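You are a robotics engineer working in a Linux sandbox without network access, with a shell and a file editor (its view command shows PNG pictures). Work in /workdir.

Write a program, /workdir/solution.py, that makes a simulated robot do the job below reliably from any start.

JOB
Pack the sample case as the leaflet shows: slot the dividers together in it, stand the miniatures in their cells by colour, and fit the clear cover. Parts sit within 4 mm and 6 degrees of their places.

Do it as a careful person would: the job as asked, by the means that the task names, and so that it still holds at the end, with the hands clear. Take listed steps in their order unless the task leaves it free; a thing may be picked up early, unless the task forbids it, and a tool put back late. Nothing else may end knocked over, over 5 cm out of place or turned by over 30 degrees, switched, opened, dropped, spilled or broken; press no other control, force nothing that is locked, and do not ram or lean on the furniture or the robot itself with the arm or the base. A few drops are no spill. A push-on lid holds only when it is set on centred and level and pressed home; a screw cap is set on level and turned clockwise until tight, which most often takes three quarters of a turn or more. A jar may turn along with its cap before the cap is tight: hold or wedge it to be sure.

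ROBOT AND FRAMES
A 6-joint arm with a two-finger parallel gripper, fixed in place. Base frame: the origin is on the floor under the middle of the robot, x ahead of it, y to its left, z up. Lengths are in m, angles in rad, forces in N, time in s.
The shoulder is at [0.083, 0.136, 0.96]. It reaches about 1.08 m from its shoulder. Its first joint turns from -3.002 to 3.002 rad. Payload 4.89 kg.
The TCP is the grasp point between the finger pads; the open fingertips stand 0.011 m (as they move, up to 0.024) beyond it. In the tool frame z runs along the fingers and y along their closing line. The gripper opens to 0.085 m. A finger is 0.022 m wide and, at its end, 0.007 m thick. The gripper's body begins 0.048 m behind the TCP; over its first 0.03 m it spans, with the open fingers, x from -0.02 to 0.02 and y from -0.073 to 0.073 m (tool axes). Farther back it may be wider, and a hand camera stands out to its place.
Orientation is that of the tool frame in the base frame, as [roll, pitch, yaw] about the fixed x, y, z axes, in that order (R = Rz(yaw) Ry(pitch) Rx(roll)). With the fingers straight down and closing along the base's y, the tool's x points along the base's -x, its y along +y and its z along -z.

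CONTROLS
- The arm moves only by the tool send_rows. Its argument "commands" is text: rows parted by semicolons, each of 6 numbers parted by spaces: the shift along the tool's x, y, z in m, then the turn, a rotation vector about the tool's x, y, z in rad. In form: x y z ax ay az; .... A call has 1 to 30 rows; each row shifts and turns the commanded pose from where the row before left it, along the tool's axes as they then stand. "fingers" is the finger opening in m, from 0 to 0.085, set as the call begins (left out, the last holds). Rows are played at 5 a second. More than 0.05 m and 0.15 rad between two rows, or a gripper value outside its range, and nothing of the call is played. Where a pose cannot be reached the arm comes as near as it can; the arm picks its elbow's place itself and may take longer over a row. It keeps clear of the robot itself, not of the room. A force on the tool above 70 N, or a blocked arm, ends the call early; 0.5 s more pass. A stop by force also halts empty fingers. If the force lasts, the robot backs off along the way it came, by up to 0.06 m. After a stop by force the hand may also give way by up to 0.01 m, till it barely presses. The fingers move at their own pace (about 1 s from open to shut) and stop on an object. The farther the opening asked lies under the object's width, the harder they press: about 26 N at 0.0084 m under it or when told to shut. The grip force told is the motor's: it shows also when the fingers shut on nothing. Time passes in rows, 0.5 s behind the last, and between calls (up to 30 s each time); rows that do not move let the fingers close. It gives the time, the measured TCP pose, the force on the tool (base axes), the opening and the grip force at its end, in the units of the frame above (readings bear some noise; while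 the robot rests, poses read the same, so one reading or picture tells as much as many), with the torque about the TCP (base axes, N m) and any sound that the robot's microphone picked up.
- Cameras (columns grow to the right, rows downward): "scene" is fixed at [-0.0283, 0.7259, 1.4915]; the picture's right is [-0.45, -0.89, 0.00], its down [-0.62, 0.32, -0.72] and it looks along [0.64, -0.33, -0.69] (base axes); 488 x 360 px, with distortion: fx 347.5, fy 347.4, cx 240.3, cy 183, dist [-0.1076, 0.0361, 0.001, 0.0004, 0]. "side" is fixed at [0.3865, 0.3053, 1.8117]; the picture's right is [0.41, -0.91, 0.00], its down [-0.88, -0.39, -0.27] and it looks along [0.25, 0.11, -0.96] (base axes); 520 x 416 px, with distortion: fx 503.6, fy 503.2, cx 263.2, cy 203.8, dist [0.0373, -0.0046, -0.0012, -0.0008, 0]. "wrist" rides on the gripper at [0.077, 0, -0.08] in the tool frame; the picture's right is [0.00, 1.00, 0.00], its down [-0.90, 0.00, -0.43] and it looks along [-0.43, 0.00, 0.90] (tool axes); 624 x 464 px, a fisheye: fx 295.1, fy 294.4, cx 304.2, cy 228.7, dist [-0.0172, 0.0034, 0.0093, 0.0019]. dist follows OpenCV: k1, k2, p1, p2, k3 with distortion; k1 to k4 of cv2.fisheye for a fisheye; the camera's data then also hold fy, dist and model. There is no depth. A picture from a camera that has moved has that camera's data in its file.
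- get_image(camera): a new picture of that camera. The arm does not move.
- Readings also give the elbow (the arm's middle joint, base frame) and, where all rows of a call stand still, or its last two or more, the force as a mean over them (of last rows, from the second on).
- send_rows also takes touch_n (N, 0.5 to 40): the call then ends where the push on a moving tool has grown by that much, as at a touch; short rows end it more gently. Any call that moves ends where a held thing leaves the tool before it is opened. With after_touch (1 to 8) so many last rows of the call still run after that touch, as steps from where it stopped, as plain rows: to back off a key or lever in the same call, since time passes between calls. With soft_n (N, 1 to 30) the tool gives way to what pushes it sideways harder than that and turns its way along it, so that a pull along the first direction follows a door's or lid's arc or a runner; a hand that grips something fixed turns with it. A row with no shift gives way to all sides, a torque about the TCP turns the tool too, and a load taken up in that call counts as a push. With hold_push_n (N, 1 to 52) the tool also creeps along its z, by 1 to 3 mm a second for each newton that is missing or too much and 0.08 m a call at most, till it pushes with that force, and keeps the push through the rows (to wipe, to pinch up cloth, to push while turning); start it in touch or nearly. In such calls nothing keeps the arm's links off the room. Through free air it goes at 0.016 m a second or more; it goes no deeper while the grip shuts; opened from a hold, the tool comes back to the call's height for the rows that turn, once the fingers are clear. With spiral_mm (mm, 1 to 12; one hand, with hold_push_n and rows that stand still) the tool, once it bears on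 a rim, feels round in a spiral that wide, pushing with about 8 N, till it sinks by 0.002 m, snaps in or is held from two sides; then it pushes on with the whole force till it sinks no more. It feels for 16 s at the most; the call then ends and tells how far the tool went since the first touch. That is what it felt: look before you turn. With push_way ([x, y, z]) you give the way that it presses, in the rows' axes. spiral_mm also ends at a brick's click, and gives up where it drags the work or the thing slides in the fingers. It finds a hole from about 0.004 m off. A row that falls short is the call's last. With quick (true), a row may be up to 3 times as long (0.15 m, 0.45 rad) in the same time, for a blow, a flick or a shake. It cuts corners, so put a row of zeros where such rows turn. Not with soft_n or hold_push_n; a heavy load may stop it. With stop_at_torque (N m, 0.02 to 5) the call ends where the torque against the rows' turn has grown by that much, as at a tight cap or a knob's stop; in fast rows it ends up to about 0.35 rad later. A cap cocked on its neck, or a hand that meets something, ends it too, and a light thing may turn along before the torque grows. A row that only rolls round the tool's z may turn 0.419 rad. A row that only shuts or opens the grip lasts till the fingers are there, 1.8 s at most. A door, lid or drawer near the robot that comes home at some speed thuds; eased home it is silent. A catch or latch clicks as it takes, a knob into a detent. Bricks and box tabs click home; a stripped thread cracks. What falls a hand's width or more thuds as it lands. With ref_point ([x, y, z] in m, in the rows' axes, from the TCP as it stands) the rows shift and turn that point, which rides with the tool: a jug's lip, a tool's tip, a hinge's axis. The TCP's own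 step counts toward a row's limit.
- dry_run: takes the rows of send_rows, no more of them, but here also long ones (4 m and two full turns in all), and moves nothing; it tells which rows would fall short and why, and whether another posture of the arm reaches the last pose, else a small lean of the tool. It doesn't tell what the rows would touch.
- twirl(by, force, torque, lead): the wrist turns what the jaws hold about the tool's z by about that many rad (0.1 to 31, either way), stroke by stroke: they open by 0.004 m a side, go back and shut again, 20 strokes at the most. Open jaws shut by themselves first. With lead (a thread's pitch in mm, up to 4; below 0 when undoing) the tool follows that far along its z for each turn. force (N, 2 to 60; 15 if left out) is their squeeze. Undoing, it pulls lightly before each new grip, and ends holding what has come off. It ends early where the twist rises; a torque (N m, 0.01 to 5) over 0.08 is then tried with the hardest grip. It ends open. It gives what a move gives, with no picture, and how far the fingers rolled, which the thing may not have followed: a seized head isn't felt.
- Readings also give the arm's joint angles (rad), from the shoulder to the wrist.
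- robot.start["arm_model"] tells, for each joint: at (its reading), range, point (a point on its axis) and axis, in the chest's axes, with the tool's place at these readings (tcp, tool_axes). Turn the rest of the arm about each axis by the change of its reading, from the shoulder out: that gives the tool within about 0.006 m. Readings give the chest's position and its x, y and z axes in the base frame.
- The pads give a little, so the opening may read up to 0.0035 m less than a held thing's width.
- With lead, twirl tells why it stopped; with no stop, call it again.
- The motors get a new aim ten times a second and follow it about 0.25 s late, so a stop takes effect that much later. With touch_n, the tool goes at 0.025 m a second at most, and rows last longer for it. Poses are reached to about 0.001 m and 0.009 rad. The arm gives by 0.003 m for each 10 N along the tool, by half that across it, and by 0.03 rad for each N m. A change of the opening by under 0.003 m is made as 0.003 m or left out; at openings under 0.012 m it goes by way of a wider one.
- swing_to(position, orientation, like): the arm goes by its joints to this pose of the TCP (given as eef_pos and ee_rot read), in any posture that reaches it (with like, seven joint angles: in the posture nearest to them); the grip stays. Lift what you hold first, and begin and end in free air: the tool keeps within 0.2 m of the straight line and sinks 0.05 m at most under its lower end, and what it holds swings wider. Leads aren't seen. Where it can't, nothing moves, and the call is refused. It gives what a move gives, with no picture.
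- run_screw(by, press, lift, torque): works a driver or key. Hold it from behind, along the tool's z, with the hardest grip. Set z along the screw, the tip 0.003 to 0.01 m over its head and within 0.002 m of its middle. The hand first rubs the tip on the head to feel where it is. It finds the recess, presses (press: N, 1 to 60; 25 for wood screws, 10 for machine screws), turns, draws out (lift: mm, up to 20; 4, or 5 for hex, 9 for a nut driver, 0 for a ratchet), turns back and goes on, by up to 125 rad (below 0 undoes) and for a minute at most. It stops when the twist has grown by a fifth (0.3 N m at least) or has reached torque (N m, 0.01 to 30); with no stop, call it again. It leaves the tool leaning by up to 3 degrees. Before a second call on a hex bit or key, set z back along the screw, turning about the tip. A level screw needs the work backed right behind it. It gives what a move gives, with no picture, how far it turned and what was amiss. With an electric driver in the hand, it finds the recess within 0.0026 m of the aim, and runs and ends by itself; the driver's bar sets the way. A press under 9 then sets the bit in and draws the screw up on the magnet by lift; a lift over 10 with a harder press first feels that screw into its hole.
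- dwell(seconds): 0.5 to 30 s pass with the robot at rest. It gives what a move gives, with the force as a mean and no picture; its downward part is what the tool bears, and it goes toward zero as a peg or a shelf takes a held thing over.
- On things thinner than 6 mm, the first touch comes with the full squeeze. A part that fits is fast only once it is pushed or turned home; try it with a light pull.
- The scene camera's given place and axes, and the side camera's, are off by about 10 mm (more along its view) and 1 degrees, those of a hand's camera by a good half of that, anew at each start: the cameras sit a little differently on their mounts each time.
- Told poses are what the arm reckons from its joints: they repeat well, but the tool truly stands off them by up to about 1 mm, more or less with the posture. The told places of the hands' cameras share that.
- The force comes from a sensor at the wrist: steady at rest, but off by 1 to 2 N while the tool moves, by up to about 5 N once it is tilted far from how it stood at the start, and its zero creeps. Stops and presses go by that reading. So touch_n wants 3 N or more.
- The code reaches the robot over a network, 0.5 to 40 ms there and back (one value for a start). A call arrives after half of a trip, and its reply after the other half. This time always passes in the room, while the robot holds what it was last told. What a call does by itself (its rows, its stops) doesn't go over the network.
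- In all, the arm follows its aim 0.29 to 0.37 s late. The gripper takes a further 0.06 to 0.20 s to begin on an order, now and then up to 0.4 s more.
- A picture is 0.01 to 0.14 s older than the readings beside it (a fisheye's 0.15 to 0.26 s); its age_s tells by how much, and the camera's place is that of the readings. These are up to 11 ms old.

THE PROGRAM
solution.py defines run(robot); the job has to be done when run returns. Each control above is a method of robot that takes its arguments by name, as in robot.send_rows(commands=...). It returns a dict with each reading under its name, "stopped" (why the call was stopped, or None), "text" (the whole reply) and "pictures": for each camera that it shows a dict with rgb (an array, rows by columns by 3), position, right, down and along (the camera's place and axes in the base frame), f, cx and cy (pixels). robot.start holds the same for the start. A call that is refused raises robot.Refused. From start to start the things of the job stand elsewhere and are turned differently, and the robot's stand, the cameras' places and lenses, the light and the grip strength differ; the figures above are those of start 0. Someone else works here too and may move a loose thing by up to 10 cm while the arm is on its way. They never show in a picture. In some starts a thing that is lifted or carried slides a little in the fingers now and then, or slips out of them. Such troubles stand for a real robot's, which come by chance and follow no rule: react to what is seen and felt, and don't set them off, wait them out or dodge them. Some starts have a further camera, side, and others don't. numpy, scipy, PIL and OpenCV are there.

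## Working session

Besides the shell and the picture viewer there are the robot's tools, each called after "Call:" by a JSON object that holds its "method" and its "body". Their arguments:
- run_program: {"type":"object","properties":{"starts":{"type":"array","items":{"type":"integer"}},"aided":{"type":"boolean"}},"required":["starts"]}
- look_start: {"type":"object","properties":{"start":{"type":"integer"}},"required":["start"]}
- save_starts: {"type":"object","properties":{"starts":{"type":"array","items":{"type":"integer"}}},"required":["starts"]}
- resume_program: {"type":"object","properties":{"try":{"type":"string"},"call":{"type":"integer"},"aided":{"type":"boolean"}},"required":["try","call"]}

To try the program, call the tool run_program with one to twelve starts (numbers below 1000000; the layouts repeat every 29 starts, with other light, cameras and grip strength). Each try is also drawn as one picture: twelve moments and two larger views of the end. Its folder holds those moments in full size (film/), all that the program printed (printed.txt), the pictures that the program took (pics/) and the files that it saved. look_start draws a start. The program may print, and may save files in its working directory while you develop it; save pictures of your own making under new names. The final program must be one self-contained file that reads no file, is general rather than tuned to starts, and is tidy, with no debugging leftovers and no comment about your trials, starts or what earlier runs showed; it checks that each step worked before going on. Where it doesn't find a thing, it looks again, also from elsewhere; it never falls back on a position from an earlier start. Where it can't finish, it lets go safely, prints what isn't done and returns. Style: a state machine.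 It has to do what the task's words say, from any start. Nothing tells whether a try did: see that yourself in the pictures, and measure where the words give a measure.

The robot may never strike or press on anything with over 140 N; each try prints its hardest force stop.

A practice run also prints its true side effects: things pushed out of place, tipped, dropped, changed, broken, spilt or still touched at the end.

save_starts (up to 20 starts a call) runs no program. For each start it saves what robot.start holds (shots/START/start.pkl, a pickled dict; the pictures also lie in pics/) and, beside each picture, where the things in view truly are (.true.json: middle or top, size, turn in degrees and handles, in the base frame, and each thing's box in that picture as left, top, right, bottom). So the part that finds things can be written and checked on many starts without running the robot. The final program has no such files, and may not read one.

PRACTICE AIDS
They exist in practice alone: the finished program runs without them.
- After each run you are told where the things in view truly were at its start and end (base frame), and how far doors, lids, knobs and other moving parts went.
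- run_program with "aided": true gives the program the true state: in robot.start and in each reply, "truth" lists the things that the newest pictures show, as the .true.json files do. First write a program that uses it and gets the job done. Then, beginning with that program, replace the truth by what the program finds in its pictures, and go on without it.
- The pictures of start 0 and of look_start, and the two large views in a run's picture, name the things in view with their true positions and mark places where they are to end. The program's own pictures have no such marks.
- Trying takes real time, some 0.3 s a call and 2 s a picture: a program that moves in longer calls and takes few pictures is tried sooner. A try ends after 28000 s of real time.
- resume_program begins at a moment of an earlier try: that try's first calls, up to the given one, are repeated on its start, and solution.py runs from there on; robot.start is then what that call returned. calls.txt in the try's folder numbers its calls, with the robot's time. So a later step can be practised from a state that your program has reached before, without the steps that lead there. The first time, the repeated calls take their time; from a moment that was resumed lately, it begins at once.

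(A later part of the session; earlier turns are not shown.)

```bash
sed -n 900,1400p /workdir/solution.py
```

```text
    for index in plan.peaks(scores.max(axis=0), 0.02, 0.3, 60):
        spot = plan.points(heights[scores[:, index[0], index[1]].argmax()])[index]
        if sum(vouches(view, spot) for view in views) >= 2:
            caps.append(spot)
    return caps


def gold_at(views, spot):
    """For each view that shows a spot, whether there is something golden."""
    gold, clear = each(views, "gold", spot + np.vstack([box(12, 12, 12), box(5, 5, 5)])[None])
    return gold.max(axis=(1, 2))[clear.min(axis=(1, 2)) == 1] >= 0.4


def find_fallen_miniature(views, cap, roofs, colours):
    """The miniature that a cap belongs to, and its score; most likely it lies on the table, but it may lean anyhow."""
    def search(origins, axes, freedom):
        scores = {colour: resemblance(views, colour, origins, axes, roofs) for colour in colours}
        colour = max(colours, key=lambda name: scores[name].max())
        best = scores[colour].argmax()
        return home_in(views, Part(colour, Pose(origins[best], axes[best])), roofs, 5 * MM, 0.12, freedom)

    axes = Rotation.random(900, random_state=0).as_matrix()
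    leaning = search(cap - axes @ CAP_MIDDLE, axes, 1)
    axes = np.array([turn(yaw * DEG * UP) @ ON_ITS_SIDE.R for yaw in range(0, 360, 4)])
    origins = (cap - axes @ CAP_MIDDLE) * [1, 1, 0] + (roofs.table + ON_ITS_SIDE.p[2]) * UP
    lying = search(origins, axes, (0, 1, 1, 1, 0, 0))
    return lying if cap[2] < roofs.table + 0.05 and lying[1] > max(leaning[1] - 0.08, 0.25) else leaning


def find_fallen_cover(views, centre, roofs):
    """The cover near a place, however it leans, searched for around gold spots that may be its knob."""
    spots = [spot for spot in find_caps(views, centre, 0.18, 0.2) if roofs.over(spot) > 5 * MM]
    if not spots:
        return None
    chance, count = np.random.default_rng(0), 40000
    axes = Rotation.from_euler("zyx", chance.uniform(-1, 1, (count, 3)) * [math.pi / 2, 0.75, 0.75]).as_matrix()
    origins = chance.choice(spots, count) + chance.normal(0, 6 * MM, (count, 3)) - axes @ KNOB.mean(axis=0)
    scores = np.concatenate([resemblance(views, "cover", origins[k:k + 4000], axes[k:k + 4000], roofs)
                             for k in range(0, count, 4000)])
    guess, _ = max((home_in(views, Part("cover", Pose(origins[k], axes[k])), roofs, 8 * MM, 0.1)
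                    for k in np.argsort(-scores)[:12]), key=lambda find: find[1])
    found = fit(views, guess.pose, LOOKS["cover"], (0.01, 0.01, 0.01, 0.1, 0.1, 0.1), (6, 4, 3, 2))
    astray = found.pose.R[2, 2] < 0.999 or found.pose.p[2] > centre[2] + 4 * MM
    return Part("cover", found.pose, astray) if found.support > 0.45 else None


def notch_pairs(view, centre, radius, chance):
    """Random pairs of points, a cell apart, that lie on a view's rays to dark slits."""
    plan = Plan(centre, radius, 1.5 * MM, 0.01)
    points = plan.points(0.03)
    slit = np.prod(view.at("slit", points), axis=0)
    score = cv2.GaussianBlur(slit, (0, 0), 2.5) - cv2.GaussianBlur(slit, (0, 0), 6)
    rays = np.array([points[index] - view.pose.p for index in plan.peaks(score, 0.014, 0.03, 50)] + [-UP])
    heights = centre[2] + chance.uniform(0, 0.09, (300000, 1)) + chance.normal(0, 4 * MM, (300000, 2))
    rays = rays[chance.integers(len(rays), size=heights.shape)]
    pairs = view.pose.p + rays * ((heights - view.pose.p[2]) / rays[:, :, 2])[:, :, None]
    return pairs[np.abs(np.linalg.norm(pairs[:, 1] - pairs[:, 0], axis=1) - CELL) < 1.5 * MM]


def find_fallen_divider(views, suspect, table, known):
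    """A divider in any pose near a suspected one that is none of the known things, and its score."""
    kind, centre = suspect.kind, Pose(suspect.middle).at_height(table).p
    chance, guesses, roofs = np.random.default_rng(0), [suspect], Roofs(known, table)

    def novelty(middles):
        return math.prod(ramp(np.linalg.norm(middles - part.middle, axis=-1), 0.008, 0.014)
                         for part in known if part.kind == kind)

    def best(parts):
        finds = [home_in(views, part, roofs, 4 * MM, 0.12) for part in parts]
        return max(((part, score * novelty(part.middle)) for part, score in finds), key=lambda find: find[1])

    for view in views:
        view.hide_behind([part for part in known if part.kind in ("case", "rack", *DIVIDERS)])
        view.blank(view.clear, [notch for part in known if part.kind in DIVIDERS for notch in notches_of(part)])
    for view in views:
        pairs = notch_pairs(view, centre, 0.15, chance)
        along, roll = unit(pairs[:, 1] - pairs[:, 0]), chance.uniform(-2.2, 2.2, (len(pairs), 1))
        level = unit(np.cross(UP, along))
        normal = level * np.cos(roll) + np.cross(along, level) * np.sin(roll)
        axes = np.dstack([along, normal, np.cross(along, normal)])
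        origins = pairs[:, 0] - axes @ np.array([NOTCHES[kind][0][0], 0, NOTCHES[kind][1]]) * MM
        scores = resemblance(views, kind, origins, axes, roofs) + novelty(origins + axes[:, :, 2] * DIVIDER_HEIGHT / 2)
        guesses += [Part(kind, Pose(origins[k], axes[k])) for k in np.argsort(-scores)[:4]]
    top = best(guesses)[0].pose @ Pose(DIVIDER_HEIGHT * UP)
    return best(Part(kind, top.nudged(np.array([shift * CELL, 0, 0, roll * DEG, 0, 0])) @ Pose(-DIVIDER_HEIGHT * UP))
                for shift, roll in ((0, 0), (0, 20), (0, -20), (0.5, 0), (-0.5, 0), (1, 0), (-1, 0)))


# ---------------------------------------------------------------- choosing grasps

MOST_TILT = 61 * DEG
DRAG_OPENING = 0.05


@functools.lru_cache(maxsize=None)
def hand_points(opening):
    """Points that fill the hand, in its own axes."""
    def filled(*spans):
        corners = box(*spans)
        ticks = [np.linspace(low, high, 2 + int((high - low) / (7 * MM)))
                 for low, high in zip(corners.min(axis=0), corners.max(axis=0))]
        return np.stack(np.meshgrid(*ticks), axis=-1).reshape(-1, 3)

    half, tip = opening / 2 / MM, fingertip(opening) / MM
    finger = np.vstack([filled(22, (half, half + 8), (tip - 38, tip)), filled(27, (half, 47), (-48, -36)),
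                        filled(27, (half, half + 16), (tip - 46, tip - 38)),
                        filled(27, (half, half + 31), (-48, tip - 45))])
    body = [filled(40, 146, (-80, -48)), filled(80, 80, (-190, -75)), filled((-68, -30), 50, (-120, -75)),
            filled((55, 102), 40, (-115, -70)), filled(120, 120, (-200, -190))]
    return np.vstack([finger, finger * [1, -1, 1]] + body)


class Roofs:
    """How high the known things stand over each place of the table."""
    PITCH, SIZE = 2 * MM, 1.3

    def __init__(self, parts, table):
        self.table, self.heights = table, np.full((round(2 * self.SIZE / self.PITCH),) * 2, table, np.float32)
        for solid in sorted((solid for part in parts for solid in part.solids()), key=lambda s: s[:, 2].max()):
            cv2.fillConvexPoly(self.heights, cv2.convexHull(self.cells(solid)), float(solid[:, 2].max()))
        self.heights = cv2.dilate(self.heights, np.ones((3, 3), np.uint8))

    def cells(self, points):
        return np.clip(np.round((points[..., :2] + self.SIZE) / self.PITCH), 0, len(self.heights) - 1).astype(np.int32)

    def over(self, points):
        """How high each point is over the things under it."""
        cells = self.cells(points)
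        return points[..., 2] - self.heights[cells[..., 1], cells[..., 0]]

    def room(self, points):
        """How far each point is from the nearest thing."""
        bare = (self.heights < self.table + MM).astype(np.uint8)
        cells = self.cells(points)
        return cv2.distanceTransform(bare, cv2.DIST_L2, 3)[cells[..., 1], cells[..., 0]] * self.PITCH


@dataclass
class Grasp:
    """Where the hand goes, the part's pose in the hand, its thickness there, and any extra opening on the way in."""
    hand: Pose
    hold: Pose
    thickness: float
    extra: float

    @staticmethod
    def of(pose, grip, thickness, extra=0.0):
        return Grasp(pose @ grip, grip.inverse(), thickness * MM, extra)

    @property
    def opening(self):
        return self.thickness + (13 if self.thickness < 20 * MM else 17 if self.thickness < 40 * MM else 9) * MM


def backed_off(hand, by):
    """The hand drawn up as steeply as it can go without the fingers moving across their closing line."""
    return hand.shifted(by * unit(UP - hand.R[2, 1] * hand.R[:, 1]))


def pinch(point, facing, lean, depth):
    """The hand with its axis through a point and its closed fingertips `depth` beyond it."""
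    axes = hand_axes(facing, lean)
    return Pose(point + (depth - fingertip(0.01)) * axes[:, 2], axes)


def cap_pinch(lean):
    """The hand on a miniature's cap, as far down as its shoulder allows."""
    slope = abs(lean) * DEG
    height = 91 + 4 * math.sin(slope)
    depth = min(9.5, (height - 81.5 - 11 * math.sin(slope)) / math.cos(slope))
    return pinch(height * MM * UP, 0.0, lean * DEG, depth * MM)


def fallen_miniature_grasps(part):
    """Grasps all around a miniature that lies or leans, by its cap or by its body."""
    grips = [(0.5, cap_pinch(sign * lean), 18) for lean in (0, 20, 35, 50, 70, 90) for sign in (-1, 1)]
    for height, lean, sign, depth in itertools.product(
            range(60, 10, -8), (35, 50, 65, 90, 115, 130, 150, 180), (-1, 1), (8, 3)):
        if 95 - height <= lean <= 205 - 2 * height:
            grips.append((abs(height - 50) / 60 + (8 - depth) / 8,
                          pinch(height * MM * UP, 0.0, sign * lean * DEG, depth * MM), 30 + height // 11))
    for roll in range(0, 360, 15):
        rolled = part.pose @ Pose.level((0, 0, 0), bearing(part.pose.R[2]) + roll * DEG)
        for cost, grip, thickness in grips if abs(rolled.R[2, 1]) < 0.3 else ():
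            grasp = Grasp.of(rolled, grip, thickness)
            yield cost + 8 * abs(rolled.R[2, 1]) + grasp.hand.R[2, 2] + grip.R[2, 2], grasp


def fallen_divider_grasps(part):
    """Grasps by the faces, which may scoop the upper edge up as they shut, and grasps from edge to edge."""
    upper_face, last = math.copysign(1, part.pose.R[2, 1]), DIVIDERS[part.kind] / 2 / MM - 6
    edge_up = UPSIDE_DOWN if part.pose.R[2, 2] < -0.2 else Pose()
    for flip, lean, offset in itertools.product((0, math.pi), (0, 15, -15, -30, -42), np.linspace(-last, last, 9)):
        cost = abs(lean) / 10 + abs(offset) / 30
        for scoop, depth in itertools.product((0, 11, 22, 31, 35), (24, 16, 9, 6)):
            raised = (part.pose @ edge_up @ Pose(R=turn([-upper_face * scoop * DEG, 0, 0]))
                      @ Pose(-scoop**2 / 85 * MM * UP) @ edge_up)
            grip = edge_up @ pinch(np.array([offset, 0, 44 - depth]) * MM, flip, lean * DEG, 0.0)
            yield cost + scoop / 10 + 24 / depth, Grasp.of(raised, grip, 3, 2 * DIVIDER_HEIGHT * math.sin(scoop * DEG))
        for sway, depth in itertools.product((0, 7, -7, 14, -14), (8, 6.5, 5.2, 4)):
            flat = Pose(np.array([offset, 0, 22]) * MM, turn([(sway - 90 * upper_face) * DEG, 0, 0]))
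            corner_ahead, corner_lower = 10 * np.sign(lean) * heading(flip), 10 * math.tan(abs(lean) * DEG)
            grip = flat @ pinch(corner_ahead * MM, flip, lean * DEG,
                                (depth + abs(sway) / 3 - corner_lower * 4 / depth) * MM)
            yield cost + abs(sway) / 6 + (20 - depth), Grasp.of(part.pose, grip, 44)


def grasps(part):
    """Ways to take a part, each with what speaks against it."""
    outward = bearing(part.pose.p - SHOULDER)
    if part.kind == "cover":
        for flip, lean in itertools.product((0, math.pi), (0, -15, -30)):
            grip = pinch(88 * MM * UP, flip, lean * DEG, (13 + lean / 6) * MM)
            yield abs(lean) + abs(wrap(part.pose.yaw + flip - outward)), Grasp.of(part.pose, grip, 16)
    elif part.astray:
        yield from fallen_divider_grasps(part) if part.kind in DIVIDERS else fallen_miniature_grasps(part)
    elif part.kind in DIVIDERS:
        offsets = (0, 22, -22, 60, -60) if part.kind == "long" else (0, 44, -44)
        for flip, lean, offset, depth, sway in itertools.product(
                (0, math.pi), (0, 10, -10, -20, -28, -35, -42), offsets, (33, 24, 13), (0, 3, -3, 5.5, -5.5)):
            swayed = part.pose @ Pose(R=turn([sway * DEG, 0, 0]))
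            grip = pinch(np.array([offset, 0, 44 - depth / 2]) * MM, flip, lean * DEG, depth / 2 * MM)
            yield (abs(lean) / 10 + abs(offset) / 20 + (33 - depth) / 7 + abs(sway) / 2
                   + 0.1 * abs(wrap(part.pose.yaw + flip - outward)), Grasp.of(swayed, grip, 3))
    else:
        for swing, lean in itertools.product(range(-165, 180, 15), (0, 10, 20, -20, -28, -35, -42, -48, -54)):
            yield (abs(lean) / 5 + abs(swing) / 90,
                   Grasp.of(Pose.level(part.pose.p, outward + swing * DEG), cap_pinch(lean), 18))


def turned_alike(kind, pose):
    """All the poses in which a part of this kind looks the same."""
    return [pose @ Pose.level((0, 0, 0), yaw * DEG) for yaw in range(0, 360, 15 if kind in COLOURS else 180)]


def shortfall(hand, opening, roofs, lift):
    """By how much a hand pose lacks reach or room; 0 if it is fine."""
    lack = max(0.0, math.cos(MOST_TILT) + hand.R[2, 2])
    if lack:
        return 0.1 + lack
    poses = hand, backed_off(hand, lift)
    for pose in poses:
        stretch, _, roll = posture(pose)
        lack += 3 * max(0.0, stretch - STRETCH, 0.25 - stretch) + 0.2 * max(0.0, abs(roll) - ROLL_LIMIT)
    if lack > 0.02:
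        return 0.05 + lack
    points = np.vstack([pose(hand_points(opening)) for pose in poses] + [wrist_points(hand)])
    return lack + max(0.0, MM - roofs.over(points).min())


def best_seat(kind, place, hold, opening, roofs):
    """Of the poses that fill a place, the handiest for a part held this way, and its shortfall."""
    grip, best = hold.inverse(), None

    def handiness(seat):
        stretch, _, roll = posture(seat @ grip)
        return stretch + 0.03 * abs(roll) + abs((seat @ grip).R[2, 1])

    for seat in sorted(turned_alike(kind, place), key=handiness):
        lack = shortfall(seat @ grip, opening, roofs, 0.06)
        if best is None or lack < best[1]:
            best = seat, lack
        if lack == 0:
            break
    return best


def best_grasp(part, places, roofs, misses=0):
    """The plainest grasp that has reach and room at the part and at one of the places, and its shortfall.

    The more grasps have missed before, the more the choice is varied.
    """
    chance = np.random.default_rng(misses)
    options = [grasp for _, grasp in sorted(grasps(part), key=lambda option: option[0] + misses * chance.random())]
    lacks, best = {}, None
    for place, (index, grasp) in itertools.product(places, enumerate(options)):
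        if index not in lacks:
            openings = {grasp.opening + share * grasp.extra for share in (0.4, 0.7, 1)} | {grasp.thickness + 4 * MM}
            lacks[index] = max(shortfall(grasp.hand, opening, roofs, 0.04) for opening in openings)
        if best is None or lacks[index] < best[1]:
            lack = lacks[index] + best_seat(part.kind, place, grasp.hold, grasp.opening, roofs)[1]
            if best is None or lack < best[1]:
                best = grasp, lack
        if best[1] == 0:
            break
    return best


def best_drag(part, places, roofs):
    """Where the fingertips press on a fallen divider, and where they slide it to make it easier to take; or None."""
    def pressing(flip, lean, along):
        hand = pinch(part.middle + along * MM * part.pose.R[:, 0], part.pose.yaw + flip * DEG, lean * DEG, 0.0)
        return hand.raised(part.middle[2] + 1.5 * MM - hand(hand_points(DRAG_OPENING))[:, 2].min())

    face = part.pose(probes(np.linspace(0, DIVIDERS[part.kind] / 2 / MM, 5), (8, 36)))
    hands = [pressing(*how) for how in itertools.product((90, -90), (0, -15, -30, -45, -55), (0, 25, -25))]
    options = []
    for way, twist in itertools.product(range(0, 360, 45), (0, 35, -35)):
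        slides = [Pose.level(part.middle + share * 0.055 * heading(part.pose.yaw + way * DEG), share * twist * DEG)
                  @ Pose(-part.middle) for share in (0, 0.25, 0.5, 0.75, 1)]
        if min(roofs.over(slide(face)).min() for slide in slides) < min(roofs.over(face).min(), 0) - 2 * MM:
            continue
        hand = next((hand for hand in hands
                     if all(shortfall(slide @ hand, DRAG_OPENING, roofs, 0.04) < 2 * MM for slide in slides)), None)
        if hand:
            moved = Part(part.kind, slides[-1] @ part.pose, True)
            lack = best_grasp(moved, places, roofs)[1] + 0.05 * span(moved.middle - SHOULDER)
            options.append((lack, (hand, slides[-1])))
    return min(options, key=lambda option: option[0], default=(0, None))[1]


# ---------------------------------------------------------------- the job

# The leaflet's steps in their order: what goes in, and where in the case.
STEPS = ([("long", Pose([0, row * CELL, FLOOR])) for row in (-0.5, 0.5)]
         + [("short", Pose.level([column * CELL, 0, FLOOR], math.pi / 2)) for column in (0, -1, 1)]
         + [(colour, Pose([(column - 1.5) * CELL, row * CELL, FLOOR]))
            for column, colour in enumerate(COLOURS) for row in (-1, 0, 1)]
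         + [("cover", Pose([0, 0, LEDGE]))])
NAMES = {"long": "long divider", "short": "short divider", "cover": "cover",
         **{colour: colour + " miniature" for colour in COLOURS}}

CASE_INSIDE = np.array([173, 128.5]) * MM
# Places for a divider at each side of the cover's top: flat with its top edge jutting out, to be scooped up by it,
# or else leaning upside down, to sink flat when it is let go.
COVER_SIDES = [Pose.level(COVER_TOP * UP, k * math.pi / 2) @ Pose([0, -half * MM, 0])
               for k, half in enumerate((75.5, 97.6) * 2)]
JUTTING = Pose([0, 26 * MM, 6 * MM], turn([90 * DEG, 0, 0]))
LEANING = Pose([0, 14 * MM, 4 * MM], turn([-28 * DEG, 0, 0])) @ UPSIDE_DOWN
TABLE_HEIGHT = 0.74
WORK_RADIUS = 0.6
CARRY_HEIGHT = 0.125
HOVER = 0.055


class GiveUp(Exception):
    pass


class Packer:
    """The state machine: each state is a method that returns the next state."""

    def __init__(self, robot):
        self.robot, self.arm = robot, Arm(robot)
        scene = robot.start["pictures"]["scene"]
        eye, along = np.array(scene["position"]), np.array(scene["along"])
        self.middle = eye + along * (TABLE_HEIGHT - eye[2]) / along[2]
        self.mount = self.case = self.rack = None
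        self.overview, self.first_overview = [], []
        self.loose, self.done = [], set()
        self.first_places, self.empty_grips, self.lost_at = [], [], []
        self.step = self.part = self.grasp = self.hold = self.seat = self.slide = None
        self.squared = False
        self.tries = collections.Counter()

    def work(self):
        state = self.survey
        try:
            while state:
                state = self.advance(state)
        except (GiveUp, self.robot.Refused) as trouble:
            print("Cannot finish:", trouble)
        self.withdraw()
        missing = [NAMES[kind] for kind in self.to_do()]
        print("Not in place: " + ", ".join(missing) if missing else "The case is packed and covered.")

    def advance(self, state):
        """Runs one state; where its pictures give nothing to reckon with, the table is looked over afresh."""
        try:
            return state()
        except (ValueError, cv2.error) as trouble:
            print("Looking again:", trouble)
            self.attempt("make sense of the pictures", 4)
            return self.set_aside if self.hold else self.survey

    # ------------------------------------------------------------ what is known

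    @property
    def table(self):
        return self.middle[2]

    @property
    def place(self):
        return self.case.pose @ STEPS[self.step][1]

    def to_do(self):
        return [kind for step, (kind, _) in enumerate(STEPS) if step not in self.done]

    def missing(self, kinds):
        return [kind for kind in kinds if sum(part.kind == kind for part in self.loose) < self.to_do().count(kind)]

    def packed(self):
        return [Part(STEPS[step][0], self.case.pose @ STEPS[step][1]) for step in self.done]

    def things(self):
        return [part for part in [self.case, self.rack] + self.packed() + self.loose if part]

    def roofs(self):
        return Roofs([part for part in self.things() if part is not self.part], self.table)

    def in_case(self, point, margin=0.0):
        return bool((np.abs(self.case.pose.inverse()(point)[:2]) < CASE_INSIDE / 2 + margin).all())

    def attempt(self, what, most):
        """Counts the goes at something within the present step; returns how many came before."""
        self.tries[self.step, what] += 1
        if self.tries[self.step, what] > most:
            raise GiveUp("too many tries to " + what)
        return self.tries[self.step, what] - 1

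    def holding(self):
        thickness = self.grasp.thickness
        return max(thickness / 2, thickness - 5 * MM) < self.arm.width < min(1.7 * thickness, thickness + 4 * MM)

    def is_due(self, part):
        """Whether a part is a divider that stands in the rack and can go into the case now."""
        return part.kind in DIVIDERS and part.kind == STEPS[self.step][0] and not part.astray

    def resting_places(self):
        """Free places to set the present part down, the better ones first."""
        return (self.free_slots() + self.ledges() if self.part.kind in DIVIDERS else []) or self.free_spots()

    def free_slots(self):
        """The empty slots of the rack, those with the most room first."""
        slots = [self.rack.pose @ slot for slot in SLOTS]
        roofs = Roofs([part for part in self.loose
                       if part.kind in DIVIDERS and not (part is self.part and part.astray)], self.table)
        rooms = roofs.room(np.array([slot(probes(range(0, 90, 12), [0])) for slot in slots])).min(axis=1)
        return [slots[index] for index in np.argsort(-rooms, kind="stable") if rooms[index] > 2 * MM]

    def ledges(self):
        """Places on the cover for a divider that can't be set upright in one go, those nearer the robot first."""
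        sides = sorted((part.pose @ side for part in self.loose if part.kind == "cover" for side in COVER_SIDES),
                       key=lambda side: side.R[:, 1] @ (SHOULDER - side.p))
        return [side @ JUTTING for side in sides[:2]] + [side @ LEANING for side in sides]

    def free_spots(self):
        """Places on the table between where things stood; a miniature may also lie where its cap is easy to take."""
        spots = np.array([(a + b) / 2 for a, b in itertools.combinations_with_replacement(self.first_places, 2)])
        roofs, radii = self.roofs(), np.linalg.norm((spots - SHOULDER)[:, :2], axis=1)
        merit = np.minimum(roofs.room(spots), 0.15) - 0.2 * np.abs(radii - 0.63)
        merit[radii > span(self.first_places[0] - SHOULDER) + 0.03] -= 1
        places = []
        for _ in range(16):
            spot = spots[merit.argmax()]
            merit -= 0.1 * ramp(np.linalg.norm(spots - spot, axis=1), 0.06, 0.0)
            places.append(Pose.level(spot, bearing(spot - SHOULDER)))
        if self.part.kind not in COLOURS:
            return places[:3]
        lying = [place @ Pose.level((0, 0, 0), yaw * DEG) @ ON_ITS_SIDE
                 for yaw in (0, 30, -30, 60, -60, 90, -90) for place in places]
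        rooms = roofs.room(np.array([pose(CORES[self.part.kind]) for pose in lying])).min(axis=1)
        return places[:3] + [pose for pose, room in zip(lying, rooms)
                             if room > 0.035 and shortfall(pose @ cap_pinch(-50), 0.06, roofs, 0.04) < MM][:4]

    # ------------------------------------------------------------ moving

    def hanging(self, hand):
        """How far the lowest point of the hand, or of what it holds, lies under the TCP."""
        solids = Part(self.part.kind, hand @ self.hold).solids() if self.hold else []
        return max([0.03] + [hand.p[2] - solid[:, 2].min() for solid in solids])

    def travel(self, goal, rest=2, **options):
        """Up, across and down, well above the things and keeping to the near side of the table."""
        tops = [solid[:, 2].max() + 0.018 for part in self.things() for solid in part.solids()]
        between, angle = blend(self.arm.aim, goal)
        clear = max(tops + [self.table + CARRY_HEIGHT]) + max(self.hanging(between(k / 4)) for k in range(5))
        if span(goal.p - self.arm.aim.p) < 0.015 and angle < 0.3:
            clear = max(goal.p[2], self.arm.aim.p[2])
        ends = [pose.at_height(max(pose.p[2], clear)) for pose in (self.arm.aim, goal)]
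        radii = [span(pose.p - SHOULDER) for pose in ends]
        far = ends[int(radii[1] > radii[0])]
        corner = far.shifted(-heading(bearing(far.p - SHOULDER)) * max(0.0, abs(radii[1] - radii[0]) - 0.1))
        return self.arm.move(ends[0], corner, ends[1], goal, rest=rest, **options)

    def ease_down(self, hand, newtons=5.0):
        """Lowers the hand until it bears on something; returns how far above the given pose that is."""
        if not self.arm.feel(hand.raised(3 * MM), newtons):
            self.arm.feel(hand.raised(-(2.3 + newtons / 3) * MM), newtons, step=1.5 * MM)
        return self.arm.pose.p[2] - hand.p[2]

    def gauge(self, hand, clearance, newtons):
        """Sets the held divider on an edge that it should meet at this hand pose, and notes how low it really hangs."""
        above = hand.raised(clearance)
        self.arm.move(self.arm.aim.at_height(above.p[2]), above, step=0.02)
        if not self.holding():
            return
        self.arm.feel(hand.raised(3 * MM))
        self.arm.feel(hand.raised(-0.02), newtons, step=1.5 * MM)
        high = self.arm.pose.p[2] - hand.p[2]
        if abs(high) > 2 * MM:
            self.hold = self.hold @ Pose(-max(high, -10 * MM) * UP)
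        self.arm.move(self.arm.aim.raised(0.012))

    def settle(self, seat, shifts, slack):
        """Lets the held part down at each of some shifts (mm) from a seat; returns the pose in which it went down."""
        for along, aside in shifts:
            pose = seat @ Pose([along * MM, aside * MM, 0])
            hand = pose @ self.hold.inverse()
            self.arm.move(hand.at_height(self.arm.aim.p[2]))
```

```bash
sed -n 1400,1960p /workdir/solution.py
```

```text
            self.arm.move(hand.at_height(self.arm.aim.p[2]))
            if not self.holding():
                break
            if self.ease_down(hand, 6.0) < slack and self.holding():
                return pose
            self.arm.move(self.arm.aim.raised(2.5 * MM))
        return None

    def put_down(self, places):
        """Lowers the held part onto the first of the places that suits the hand; returns its pose if it got there."""
        roofs = self.roofs()
        seat, _ = min((best_seat(self.part.kind, place, self.hold, self.grasp.opening, roofs) for place in places),
                      key=lambda option: option[1])
        if not self.travel(seat.raised(0.045) @ self.hold.inverse()):
            return None
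        if self.part.kind in DIVIDERS and seat.R[2, 2] < 0.9 and self.cover_has_moved():
            return None
        if self.part.kind not in DIVIDERS or seat.R[2, 2] < 0.9:
            return self.settle(seat, [(0, 0)], 0.025)
        self.gauge(seat @ Pose([0, 6 * MM, COMB_HEIGHT]) @ self.hold.inverse(), 0.03, 8.0)
        return self.settle(seat, [(0, aside / 2) for aside in sorted(range(-6, 7), key=abs)], 0.01)

    def let_go(self):
        self.arm.fingers(self.grasp.opening)
        self.hold = None
        self.arm.move(self.arm.aim.raised(HOVER), step=0.028, rest=2)

    def press(self, top, facing, newtons):
        """Presses on a point with shut fingers; returns by how much it stands too high."""
        hand = min((pinch(top, facing + flip, 0.0, 0.0) for flip in (0, math.pi)),
                   key=lambda pose: abs(posture(pose)[2]))
        self.arm.move(hand.at_height(self.arm.aim.p[2] + 0.02), hand.raised(0.03), fingers=0.0)
        high = self.ease_down(hand, newtons)
        self.arm.move(hand.raised(HOVER))
        return high

    def withdraw(self):
        if self.hold and self.holding():
            self.put_down(self.resting_places())
            self.let_go()
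        outward = bearing(self.middle - SHOULDER)
        self.travel(Pose(SHOULDER + 0.45 * heading(outward) + 0.12 * UP, hand_axes(outward)))

    # ------------------------------------------------------------ looking

    def look(self):
        picture = self.robot.get_image(camera="wrist")["pictures"]["wrist"]
        return View(picture, self.arm.pose, self.arm.width, self.mount)

    def look_from(self, point, back, height, facing, lean):
        """A view from `back` short of a point and `height` over the table."""
        eye, axes = Pose(point - back * heading(facing)).at_height(self.table + height).p, hand_axes(facing, lean * DEG)
        self.travel(Pose(eye - axes @ CAMERA_ON_HAND, axes), fingers=0.085)
        return self.look()

    def look_around(self, point, number, back=0.085, height=0.29, swing=80, lean=0):
        """Three views of a place from different sides, and other ones for each number."""
        facing = bearing(point - SHOULDER) + (0, 25, -25)[number % 3] * DEG
        return [self.look_from(point, back, height + 0.02 * (number % 2), facing + side * swing * DEG, lean)
                for side in (-1, 0, 1)]

    def renew(self, kinds, parts):
        self.loose = [part for part in self.loose if part.kind not in kinds] + [part for part in parts if part]

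    def cover_has_moved(self):
        """Looks at the cover under the hand and brings its pose up to date."""
        known = next(part for part in self.loose if part.kind == "cover")
        found = find_cover([self.look()], known.pose.p, 0.15)
        self.renew(("cover",), [found or known])
        return not found or min(np.abs(pose(CASE_BODY[0]) - known.pose(CASE_BODY[0])).max()
                                for pose in turned_alike("cover", found.pose)) > 2.5 * MM

    def notice_miniatures(self, views, centre, radius):
        """Brings the list of standing miniatures up to date for what the views show around a place."""
        def loose(part):
            return (all(part.apart(other.pose.p) > 0.02 for other in self.packed() if other.kind in COLOURS)
                    and all(part.apart(other.pose.p) > 0.07 for other in self.loose if other.kind == "cover")
                    and sum(part.apart(point) < 0.015 for point in self.empty_grips) < 2)

        def unseen(part):
            return (all(part.apart(other.pose.p) > 0.03 for other in seen)
                    and (part.apart(centre) > radius - 0.01 or shown(views, part.pose(CAP)).min() < 1))

        seen = []
        for inside in (False, True):
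            level = Pose(centre).at_height(self.table + inside * FLOOR).p
            seen += [part for part in find_miniatures(views, level, radius)
                     if self.in_case(part.pose.p, 0.01) == inside and loose(part)]
        kept = [part for part in self.loose if part.kind in COLOURS and (part.astray or unseen(part))]
        self.renew(COLOURS, seen + kept)

    def notice_fallen(self, views, centre, radius, least=0.38):
        """Brings the list of miniatures that lie or lean up to date for what the views show around a place."""
        self.loose = [part for part in self.loose if part.kind not in COLOURS or not part.astray
                      or span(part.pose(CAP_MIDDLE) - centre) > radius]
        finds = []
        for cap in find_caps(views, Pose(centre).at_height(self.table).p, radius):
            rivals = [part for part in self.loose if part.kind in COLOURS and part.apart(cap) < 0.025
                      and self.in_case(part.pose.p, 0.03)]
            roofs = Roofs([part for part in self.things() if part not in rivals], self.table)
            near, at_first = steepest(views, cap, 4), gold_at(self.first_overview, cap)
            colours = self.missing(COLOURS) if not at_first.size else () if at_first.all() else COLOURS
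            if colours and roofs.over(cap) > 5 * MM:
                part, score = find_fallen_miniature(near, cap, roofs, colours)
                if score > max([least] + [rate(near, rival, roofs) + 0.15 for rival in rivals]):
                    finds.append((score, part, rivals))
        for _, part, rivals in sorted(finds, key=lambda find: -find[0]):
            self.loose = [other for other in self.loose if other not in rivals]
            foot = Pose(part.pose(CAP_MIDDLE)).at_height(self.table + FLOOR * self.in_case(part.pose.p))
            if all(np.linalg.norm(other.middle - part.middle) > 0.028 for other in self.loose):
                self.loose.append(Part(part.kind, foot) if np.linalg.norm(foot.p - part.pose.p) < 0.017 else part)

    def notice_upended(self, views):
        """Looks whether a missing miniature stands on its head in a cell, which hides its cap."""
        for view in views:
            view.hide_behind([self.case] + self.packed())
        roofs = Roofs(self.things(), self.table)
        caps = [self.case.pose(spot.p) + 0.012 * UP for kind, spot in STEPS if kind in COLOURS]
        part, score = max((find_fallen_miniature(views, cap, roofs, [colour]) for cap in caps if roofs.over(cap) > 0
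                           for colour in self.missing(COLOURS)), key=lambda find: find[1], default=(None, 0))
        if score > 0.36 and part.pose.R[2, 2] < -0.7:
            self.loose.append(part)

    def notice_case(self, views, carried=()):
        """Brings the case's pose up to date by its outline and what is in it; False if the views don't show it."""
        inside = [STEPS[step] for step in self.done]
        caps = [spot(CAP_FACE) for kind, spot in inside if kind in COLOURS]
        edges = [spot(box(DIVIDERS[kind] / MM - 8, 3, (43.99, 44))) for kind, spot in inside if kind in DIVIDERS]
        full = len(caps) == 12
        looks = [Look(caps, "yellow", 0.03)] if full else LOOKS["case"] + [Look(edges, "pale")] * bool(edges)
        around = list(carried) + [solid for part in self.loose if part.kind in COLOURS for solid in part.solids()]

        def fitted(pose, reaches):
            within = [(pose @ spot)(piece) for kind, spot in inside if kind in COLOURS for piece in (SHOULDERS, CAP)]
            return fit(views, pose, looks, (0.01, 0.01, 0, 0, 0, 0.05), reaches, around + within * (not full))

        def merit(found):
            moved = self.case.apart(found.pose.p) > 2 * MM
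            return found.support * (found.spread[:2].max() < MM) - 0.03 * moved + 0.17 * full

        options = [fitted(self.case.pose, reaches) for reaches in ((4, 3, 2), (10, 6, 3, 2))]
        if max(map(merit, options)) < 0.7:
            for guess in guess_cases(views, self.case.pose.p, 0.15):
                guess = min(turned_alike("case", guess), key=lambda pose: abs(wrap(pose.yaw - self.case.pose.yaw)))
                options.append(fitted(fitted(guess, (14, 8, 4)).pose, (4, 3, 2)))
        best = max(options, key=merit)
        if merit(best) < 0.55:
            return False
        self.case = Part("case", best.pose)
        return True

    # ------------------------------------------------------------ states: finding the things

    def survey(self):
        """Sweeps the camera over the table, each time in another zigzag, and every other time along the far side."""
        number = self.attempt("find everything", 9)
        outward, radius = bearing(self.middle - SHOULDER), span(self.middle - SHOULDER)
        self.overview = []
        for station in range(-3, 4):
            facing = outward + 0.2 * station + 0.05 * (number % 3)
            back, lean = (0.17, -12) if (station + number) % 2 else (0.03, -6)
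            self.overview.append(self.look_from(SHOULDER + radius * heading(facing), back, 0.43, facing, lean))
        for station in range(3, -4, -1) if number % 2 else ():
            facing = outward + 0.2 * station + 0.05 * (number % 3) + 0.1
            self.overview.append(self.look_from(SHOULDER + (radius + 0.1) * heading(facing), 0.08, 0.43,
                                                facing + math.pi / 2, -12))
        return self.take_stock if self.mount else self.calibrate

    def calibrate(self):
        """Looks at the case from five sides, which tells both its pose and the camera's seat on the hand."""
        freedom = (1, 1, 0.002, 0, 0, 1)
        for guess in guess_cases(self.overview, self.middle, WORK_RADIUS)[:2]:
            outward = bearing(guess.p - SHOULDER)
            ahead = outward + wrap(guess.yaw - outward, math.pi / 2)
            views = [self.look_from(guess.p, back, height, ahead + swing * DEG, lean)
                     for swing, lean, back, height in ((90, 0, 0.04, 0.235), (0, 0, 0.04, 0.235), (0, 30, 0.16, 0.2),
                                                       (0, -20, -0.04, 0.255), (-90, 0, 0.04, 0.235))]
            found = fit(views, guess, LOOKS["case"], freedom, (24, 14, 8, 4, 2), mount=camera_on_hand())
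            found = fit(views + self.overview, found.pose, LOOKS["case"], freedom, (8, 4, 2, 2), mount=found.mount)
            if found.support > 0.75:
                self.mount, self.middle[2] = found.mount, found.pose.p[2]
                self.case = Part("case", min(turned_alike("case", found.pose),
                                             key=lambda pose: pose.R[:, 0] @ heading(outward + math.pi / 2)))
                return self.take_stock
        return self.survey

    def take_stock(self):
        """Finds the case, the cover and the miniatures in the survey's views."""
        self.first_overview = self.first_overview or self.overview
        if not self.notice_case(steepest(self.overview, self.case.pose.p, 3)):
            return self.survey
        self.renew(("cover",) + COLOURS, [find_cover(self.overview, self.middle, WORK_RADIUS)])
        if self.missing(["cover"]) and self.to_do()[0] == "cover":
            self.loose.append(Part("cover", Pose(self.lost_at.pop() if self.lost_at else self.case.pose.p), True))
        self.notice_miniatures(self.overview, self.middle, WORK_RADIUS)
        if self.step is None:
            self.first_places = [part.pose.p for part in self.things()]
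        if self.to_do()[0] in DIVIDERS:
            return self.read_rack if self.rack else self.seek_rack
        if self.missing(COLOURS):
            self.notice_fallen(self.overview, self.middle, WORK_RADIUS, 0.27)
        return self.inspect

    def seek_rack(self):
        """Looks closely at what may be the rack."""
        for guess in guess_racks(self.overview, self.middle, WORK_RADIUS, self.case.pose):
            self.rack = find_rack([self.look_from(guess.p, 0.03, 0.25, bearing(guess.p - SHOULDER), -8)], guess)
            if self.rack:
                return self.read_rack
        return self.survey

    def read_rack(self):
        """Looks along the rack's slots for the dividers that stand in them."""
        slots = [self.rack.pose @ slot for slot in SLOTS]
        slot = slots[(2, 1, 3, 0, 4)[self.attempt("read the rack", 8) % 5]]
        grasp, _ = best_grasp(Part("short", slot), [self.case.pose.raised(FLOOR)], Roofs([], self.table))
        self.travel(grasp.hand.raised(0.1), fingers=0.085)
        views = [self.look()]
        found = [find_divider(views, slot) for slot in slots]
        if all(found):
            self.rack.pose = self.rack.pose.nudged(np.median([a.to(b.pose) for a, b in zip(slots, found)], axis=0))
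        self.renew(DIVIDERS, found)
        missing = self.missing(DIVIDERS)
        if missing and self.step is not None:
            spots, number = [self.rack.pose.p, self.case.pose.p] + self.lost_at, self.attempt("find a divider", 9)
            if missing[0] == self.to_do()[0] or number % 3 == 0:
                self.loose.append(Part(missing[0], Pose(spots[number % len(spots)]), True))
        return self.choose

    def inspect(self):
        """Looks into the case from above and notes which cells are rightly filled."""
        views = self.look_around(self.case.pose.p, self.attempt("inspect the case", 10))
        if not self.notice_case(views):
            return self.survey
        for part in find_miniatures(views, self.case.pose.raised(FLOOR).p, 0.1):
            for step, (kind, spot) in enumerate(STEPS):
                gap = part.apart(self.case.pose(spot.p))
                if kind == part.kind and gap < 3.2 * MM:
                    self.done.add(step)
                elif kind in COLOURS and gap < 0.02:
                    self.done.discard(step)
        self.notice_miniatures(views, self.case.pose.p, 0.14)
        if self.missing(COLOURS):
            self.notice_fallen(views, self.case.pose.p, 0.14)
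            self.notice_upended(views)
        return self.choose

    # ------------------------------------------------------------ states: fetching a part

    def choose(self):
        """Takes up the leaflet's next step with the handiest part for it, unless something fallen is in the way."""
        self.step = min(set(range(len(STEPS))) - self.done, default=None)
        if self.step is None:
            return None
        in_the_way = [part for part in self.loose
                      if part.astray and (part.kind not in COLOURS or self.in_case(part.middle, 0.04))]
< truncated lines 257-269 >
...p"]
        kind, expected = self.part.kind, self.part.pose
        grasp, _ = best_grasp(self.part, [self.place], self.roofs(), misses)
        self.travel(grasp.hand.raised(HOVER + 0.012 * (number % 3)), fingers=grasp.opening)
        views = [self.look()]
        if kind not in COLOURS:
            self.loose.remove(self.part)
            self.renew([], [find_cover(views, expected.p, 0.12) if kind == "cover" else find_divider(views, expected)])
        self.notice_miniatures(views, expected.p, 0.14)
        there = [part for part in self.loose if part.kind == kind and part.apart(expected.p) < 0.01]
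        if not there:
            return self.choose
        self.part = there[0]
        self.grasp, _ = best_grasp(self.part, [self.place], self.roofs(), misses)
        return self.take

    def size_up_miniature(self):
        """Looks at a fallen miniature from three sides."""
        middle = self.part.middle
        views = self.look_around(middle, self.attempt("pick up what has fallen", 24))
        if self.in_case(middle, 0.05):
            self.notice_case(views)
        self.notice_miniatures(views, middle, 0.15)
        self.notice_fallen(views, middle, 0.15)
        if self.in_case(middle, 0.03):
            self.notice_upended(views)
        fallen = [part for part in self.loose if part.astray and part.apart(middle) < 0.14]
        self.part = min(fallen, key=lambda part: part.apart(middle), default=None)
        return self.plan_rescue if self.part else self.choose

    def size_up_cover(self):
        """Looks at the fallen cover from three sides."""
        middle = Pose(self.part.middle).at_height(self.table).p
        views = self.look_around(middle, self.attempt("pick up what has fallen", 24), 0.11, 0.35)
        self.part = find_fallen_cover(views, middle, self.roofs())
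        self.renew(("cover",), [self.part])
        if not self.part:
            return self.survey
        return self.plan_rescue if self.part.astray else self.choose

    def size_up_divider(self):
        """Looks from six sides for a divider that is not in the rack; it may even have fallen into its place."""
        kind, expected = self.part.kind, self.part.middle
        middle, number = Pose(expected).at_height(self.table).p, self.attempt("pick up what has fallen", 24)
        views = self.look_around(middle, number) + self.look_around(middle, number, 0.18, 0.2, -62, 28)
        self.loose.remove(self.part)
        if kind == STEPS[self.step][0] and self.in_case(middle, 0.05) and self.notice_case(views[:3]):
            if find_divider(views[:3], self.place):
                return self.press_divider
        self.part, score = find_fallen_divider(views, self.part, self.table, self.things())
        in_rack = self.rack.pose.inverse() @ self.part.pose
        slotted = in_rack.R[2, 2] > 0.98 and in_rack.p[2] < 0.012 and np.abs(in_rack.p[:2]).max() < 0.07
        sure = span(self.part.middle - expected) < np.interp(score, (0.3, 0.36, 0.5, 0.55), (0, 0.008, 0.008, 0.07))
        if slotted or score < 0.24 or not sure and self.attempt("make out a fallen divider", 16) % 3 == 2:
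            return self.survey
        self.loose.append(self.part)
        self.lost_at = [self.part.middle]
        return self.plan_rescue if sure else self.size_up_divider

    def plan_rescue(self):
        """Plans to pick up the fallen part, or else the neighbour that is most in its way."""
        def plan(part, without=()):
            self.part = part
            roofs = Roofs([other for other in things if other not in (part, *without)], self.table)
            places = [self.place] if self.is_due(part) else self.resting_places()
            return *best_grasp(part, places, roofs, self.tries[self.step, "grip"]), part

        def turn_to_go(part):
            return round(plan(fallen, [part])[1] / (4 * MM)), not part.astray, span(part.middle - fallen.middle)

        fallen, packed = self.part, dict(zip(self.packed(), self.done))
        things = [self.case, self.rack, *packed, *self.loose]
        near = [part for part in self.loose if part is not fallen and part.apart(fallen.middle) < 0.14
                and part.kind in (DIVIDERS if fallen.kind in DIVIDERS else COLOURS)]
        near += [part for part in packed
                 if {part.kind, fallen.kind} <= set(COLOURS) and part.apart(fallen.middle) < 0.07]
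        plans = [plan(fallen)]
        if plans[0][1] > 2 * MM and plan(fallen, near)[1] < plans[0][1] - 2 * MM:
            for part in sorted(near, key=turn_to_go):
                plans.append(plan(part))
                if plans[-1][1] < 2 * MM:
                    break
        self.part, (self.grasp, lack, easiest) = fallen, min(plans, key=lambda option: option[1])
        misses, drags = self.tries[self.step, "grip"], self.tries[self.step, "drag"]
        if fallen.kind in DIVIDERS and lack > (3 * MM if misses > drags else 0.015) and not self.in_case(fallen.middle):
            self.slide = best_drag(fallen, self.resting_places(), self.roofs())
            if self.slide:
                return self.drag
        if lack > 0.015:
            raise GiveUp("a fallen part is out of reach")
        self.part = easiest
        if self.part in packed:
            self.done.remove(packed[self.part])
            self.loose.append(self.part)
        self.part.astray = not self.is_due(self.part)
        return self.take

    def drag(self):
        """Slides a fallen divider that the fingers can't get around by pressing on it with their tips."""
        self.attempt("drag", 10)
        hand, slide = self.slide
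        self.travel(hand.raised(0.04), fingers=DRAG_OPENING)
        self.ease_down(hand, 6.0)
        pressing = self.arm.aim.raised(-1.5 * MM)
        self.arm.move(pressing, slide @ pressing, step=4 * MM)
        self.arm.move(self.arm.aim.raised(HOVER), step=0.028)
        self.part.pose = slide @ self.part.pose
        return self.size_up_divider

    def take(self):
        """Comes down around the part, shuts the fingers and lifts it clear."""
        hand, opening = self.grasp.hand, self.grasp.opening + self.grasp.extra
        self.travel(backed_off(hand, 0.04), rest=0, fingers=opening)
        down = not self.arm.feel(hand) or self.arm.pose.p[2] < hand.p[2] + 3 * MM
        if down:
            self.arm.fingers(0.0)
        if not (down and self.holding()):
            if self.arm.width < 1.5 * MM:
                self.empty_grips.append(self.part.pose.p)
            self.arm.fingers(opening)
            self.arm.move(backed_off(hand, HOVER), step=0.028)
            misses = self.attempt("grip", 14)
            self.part.astray |= self.part.kind in DIVIDERS and misses % 3 == 1
            return self.choose
        self.loose.remove(self.part)
        slip = (self.arm.pose.inverse() @ hand @ self.grasp.hold).p - self.grasp.hold.p
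        self.hold, self.squared = self.grasp.hold.shifted(slip * [1, 0, 1]), False
        self.arm.move(self.arm.aim.raised(0.02), step=0.01)
        return self.set_aside if self.part.astray else self.carry

    def carry(self):
        """Brings the part over its place and looks at the case and at how the part sits in the fingers."""
        self.attempt("bring the " + NAMES[self.part.kind] + " to the case", 30)
        kind, expected = self.part.kind, self.place
        self.seat, lack = best_seat(kind, expected, self.hold, self.grasp.opening, self.roofs())
        if lack > 0.02:
            return self.set_aside
        height = LIP + (0.018 if self.squared else 0.045) if kind in DIVIDERS else CARRY_HEIGHT
        over = self.seat.at_height(self.table + height) @ self.hold.inverse()
        if kind in DIVIDERS:
            over = over.shifted(6 * MM * heading(bearing(-over.R[:, 0])))
        arrived = self.holding() and self.travel(over)
        if not self.holding():
            return self.recover
        if not arrived:
            return self.carry
        view, carried = self.look(), Part(kind, self.arm.pose @ self.hold)
        if not self.notice_case([view], carried.hiders()):
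            return self.seek_case
        if kind in DIVIDERS and self.squared:
            between_pads = self.grasp.hold.shifted((self.hold.p - self.grasp.hold.p) * [1, 0, 1])
            self.hold = self.arm.pose.inverse() @ find_held_divider(view, Part(kind, self.arm.pose @ between_pads))
        if kind == "cover":
            found = fit([view], carried.pose, LOOKS[kind], (0.005, 0.002, 0.005, 0.02, 0.05, 0.02), (12, 8, 4, 2, 2))
            self.hold = self.arm.pose.inverse() @ found.pose
        if span(self.place.p - expected.p) > 0.01 or carried.apart(self.arm.pose(self.hold.p)) > 4 * MM:
            return self.carry
        self.seat = self.place @ expected.inverse() @ self.seat
        if kind in DIVIDERS and not self.squared:
            return self.square_up
        if self.attempt("put the " + NAMES[kind] + " in", 15) % 5 == 4:
            return self.set_aside
        return self.slot_in if kind in DIVIDERS else self.fit_cover if kind == "cover" else self.stand_in

    def seek_case(self):
        """Looks for the case from higher up, with the part still in the fingers."""
        self.arm.move(self.arm.aim.raised(0.1).shifted(0.04 * heading(bearing(-self.arm.aim.R[:, 0]))), rest=2)
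        found = self.notice_case([self.look()], Part(self.part.kind, self.arm.pose @ self.hold).hiders())
        return self.carry if found and self.attempt("find the case", 12) % 3 < 2 else self.set_aside

    def set_aside(self):
        """Sets the part down on a free place, to be gripped afresh."""
        places = self.resting_places()
        first = self.tries[self.step, "find a free place"] % len(places)
        seat = self.holding() and self.put_down(places[first:] + places[:first])
        if not self.holding():
            return self.recover
        if not seat:
            self.attempt("find a free place", 8)
            return self.set_aside
        self.let_go()
        self.loose.append(Part(self.part.kind, seat, seat.R[2, 2] < 0.9))
        if not self.part.astray:
            return self.survey
        return self.inspect if self.part.kind in COLOURS and self.in_case(self.part.middle, 0.03) else self.choose

    def recover(self):
        """A part that has left the fingers is looked for under the hand; a miniature may have rolled anywhere."""
        self.hold, self.lost_at = None, [self.arm.pose.p]
        if self.part.kind in COLOURS:
            return self.survey
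        self.loose.append(Part(self.part.kind, self.arm.pose, True))
        return self.choose

    # ------------------------------------------------------------ states: putting it in

    def square_up(self):
        """Sets the divider's lower edge on the case's rim, which levels it and tells how low it hangs."""
        own = self.case.pose.inverse() @ self.seat
        wall = np.array([0, 66.6] if self.part.kind == "long" else [88.7, 0]) * MM
        hand = min((self.case.pose @ Pose([*(side * wall), LIP], own.R) @ self.hold.inverse() for side in (-1, 1)),
                   key=lambda pose: posture(pose)[0])
        self.gauge(hand, 0.025 if self.squared else 0.045, 20.0)
        self.squared = True
        return self.carry

    def slot_in(self):
        """Dips one end of the divider into the case, feels for the wall with it, levels it and lets it down."""
        half, grip = DIVIDERS[self.part.kind] / 2, self.hold.inverse()
        end = 1 if (self.attempt("slot the divider in", 15) + self.step) % 2 else -1

        def tipped(out, lead, trail):
            corner = Pose([end * (half + out * MM), 0, LIP - FLOOR + lead * MM],
                          turn([0, end * (trail - lead) * MM / (2 * half), 0]))
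            return self.seat @ corner @ Pose([-end * half, 0, 0]) @ grip

        def push():
            return (self.arm.force - free) @ self.seat.R * [-end, 1, 1]

        def sinks(*where):
            for _ in range(3):
                stuck = self.arm.feel(tipped(*where), 7.0, 2.5 * MM, rest=3)
                if stuck or push()[2] < 1.6 or abs(push()[1]) < 0.6:
                    return not stuck and push()[2] < 1.6
                self.seat = self.seat @ Pose([0, math.copysign(MM, push()[1]), 0])
            return False

        self.arm.move(tipped(-4.5, 8, 22), rest=3)
        free = self.arm.force
        if not sinks(-4.5, -4, 10):
            return self.square_up
        enough = 1.0 + max(0.0, push()[0])
        wall = next((out for out in range(-2, 6)
                     if self.arm.feel(tipped(out, -4, 10), step=2.5 * MM, rest=3) or push()[0] > enough), None)
        if wall is None or self.arm.feel(tipped(wall + 0.5, -4, -3), 7.0, 1.5 * MM) or not sinks(wall, -5, -5):
            return self.square_up
        shifts = ((-1, 0), (0, 0), (-2, 0), (1, 0), (-1, 1), (-1, -1))
        seat = self.settle(self.seat, [(end * (wall + along), aside) for along, aside in shifts], 0.012)
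        if not seat:
            return self.square_up
        self.case.pose = self.case.pose.shifted(seat.p - self.place.p)
        self.let_go()
        return self.press_divider

    def press_divider(self):
        """Presses across the divider's top edge, which also tells whether it is right down."""
        top = self.place([CELL / 2 if self.part.kind == "long" else 0, 0, DIVIDER_HEIGHT])
        return self.judge(self.press(top, self.place.yaw + math.pi / 2, 8.0))

    def judge(self, high):
        """The state that follows when a part was found to stand this much too high in its place."""
        if abs(high) < 2.5 * MM:
            self.done.add(self.step)
        elif high < 0:
            return self.survey
        else:
            self.loose.append(Part(self.part.kind, self.place.raised(high)))
        return self.choose

    def stand_in(self):
        """Lets the miniature down into its cell."""
        if not self.settle(self.seat, [(0, 0)], 0.02):
            return self.carry
        self.let_go()
        return self.check_miniature

    def check_miniature(self):
        """Looks whether the miniature stands in the middle of its cell."""
        views = [self.look()]
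        self.notice_case(views, [self.place(SHOULDERS), self.place(CAP)])
        there = find_miniatures(views, self.place.p, 0.025)
        if there and there[0].kind == self.part.kind and there[0].apart(self.place.p) < 2.8 * MM:
            self.done.add(self.step)
            return self.choose
        return self.inspect

    def fit_cover(self):
        """Lets the cover down over the case's lip."""
        if not self.settle(self.seat, [(0, 0), (2, 2), (-2, -2), (2, -2), (-2, 2)], 0.006):
            return self.carry
        self.let_go()
        return self.press_cover

    def press_cover(self):
        """Presses the cover home by its knob, which also tells whether it is right down."""
        return self.judge(self.press(self.place(KNOB_TOP * UP), self.place.yaw, 20.0))


def run(robot):
    Packer(robot).work()
```

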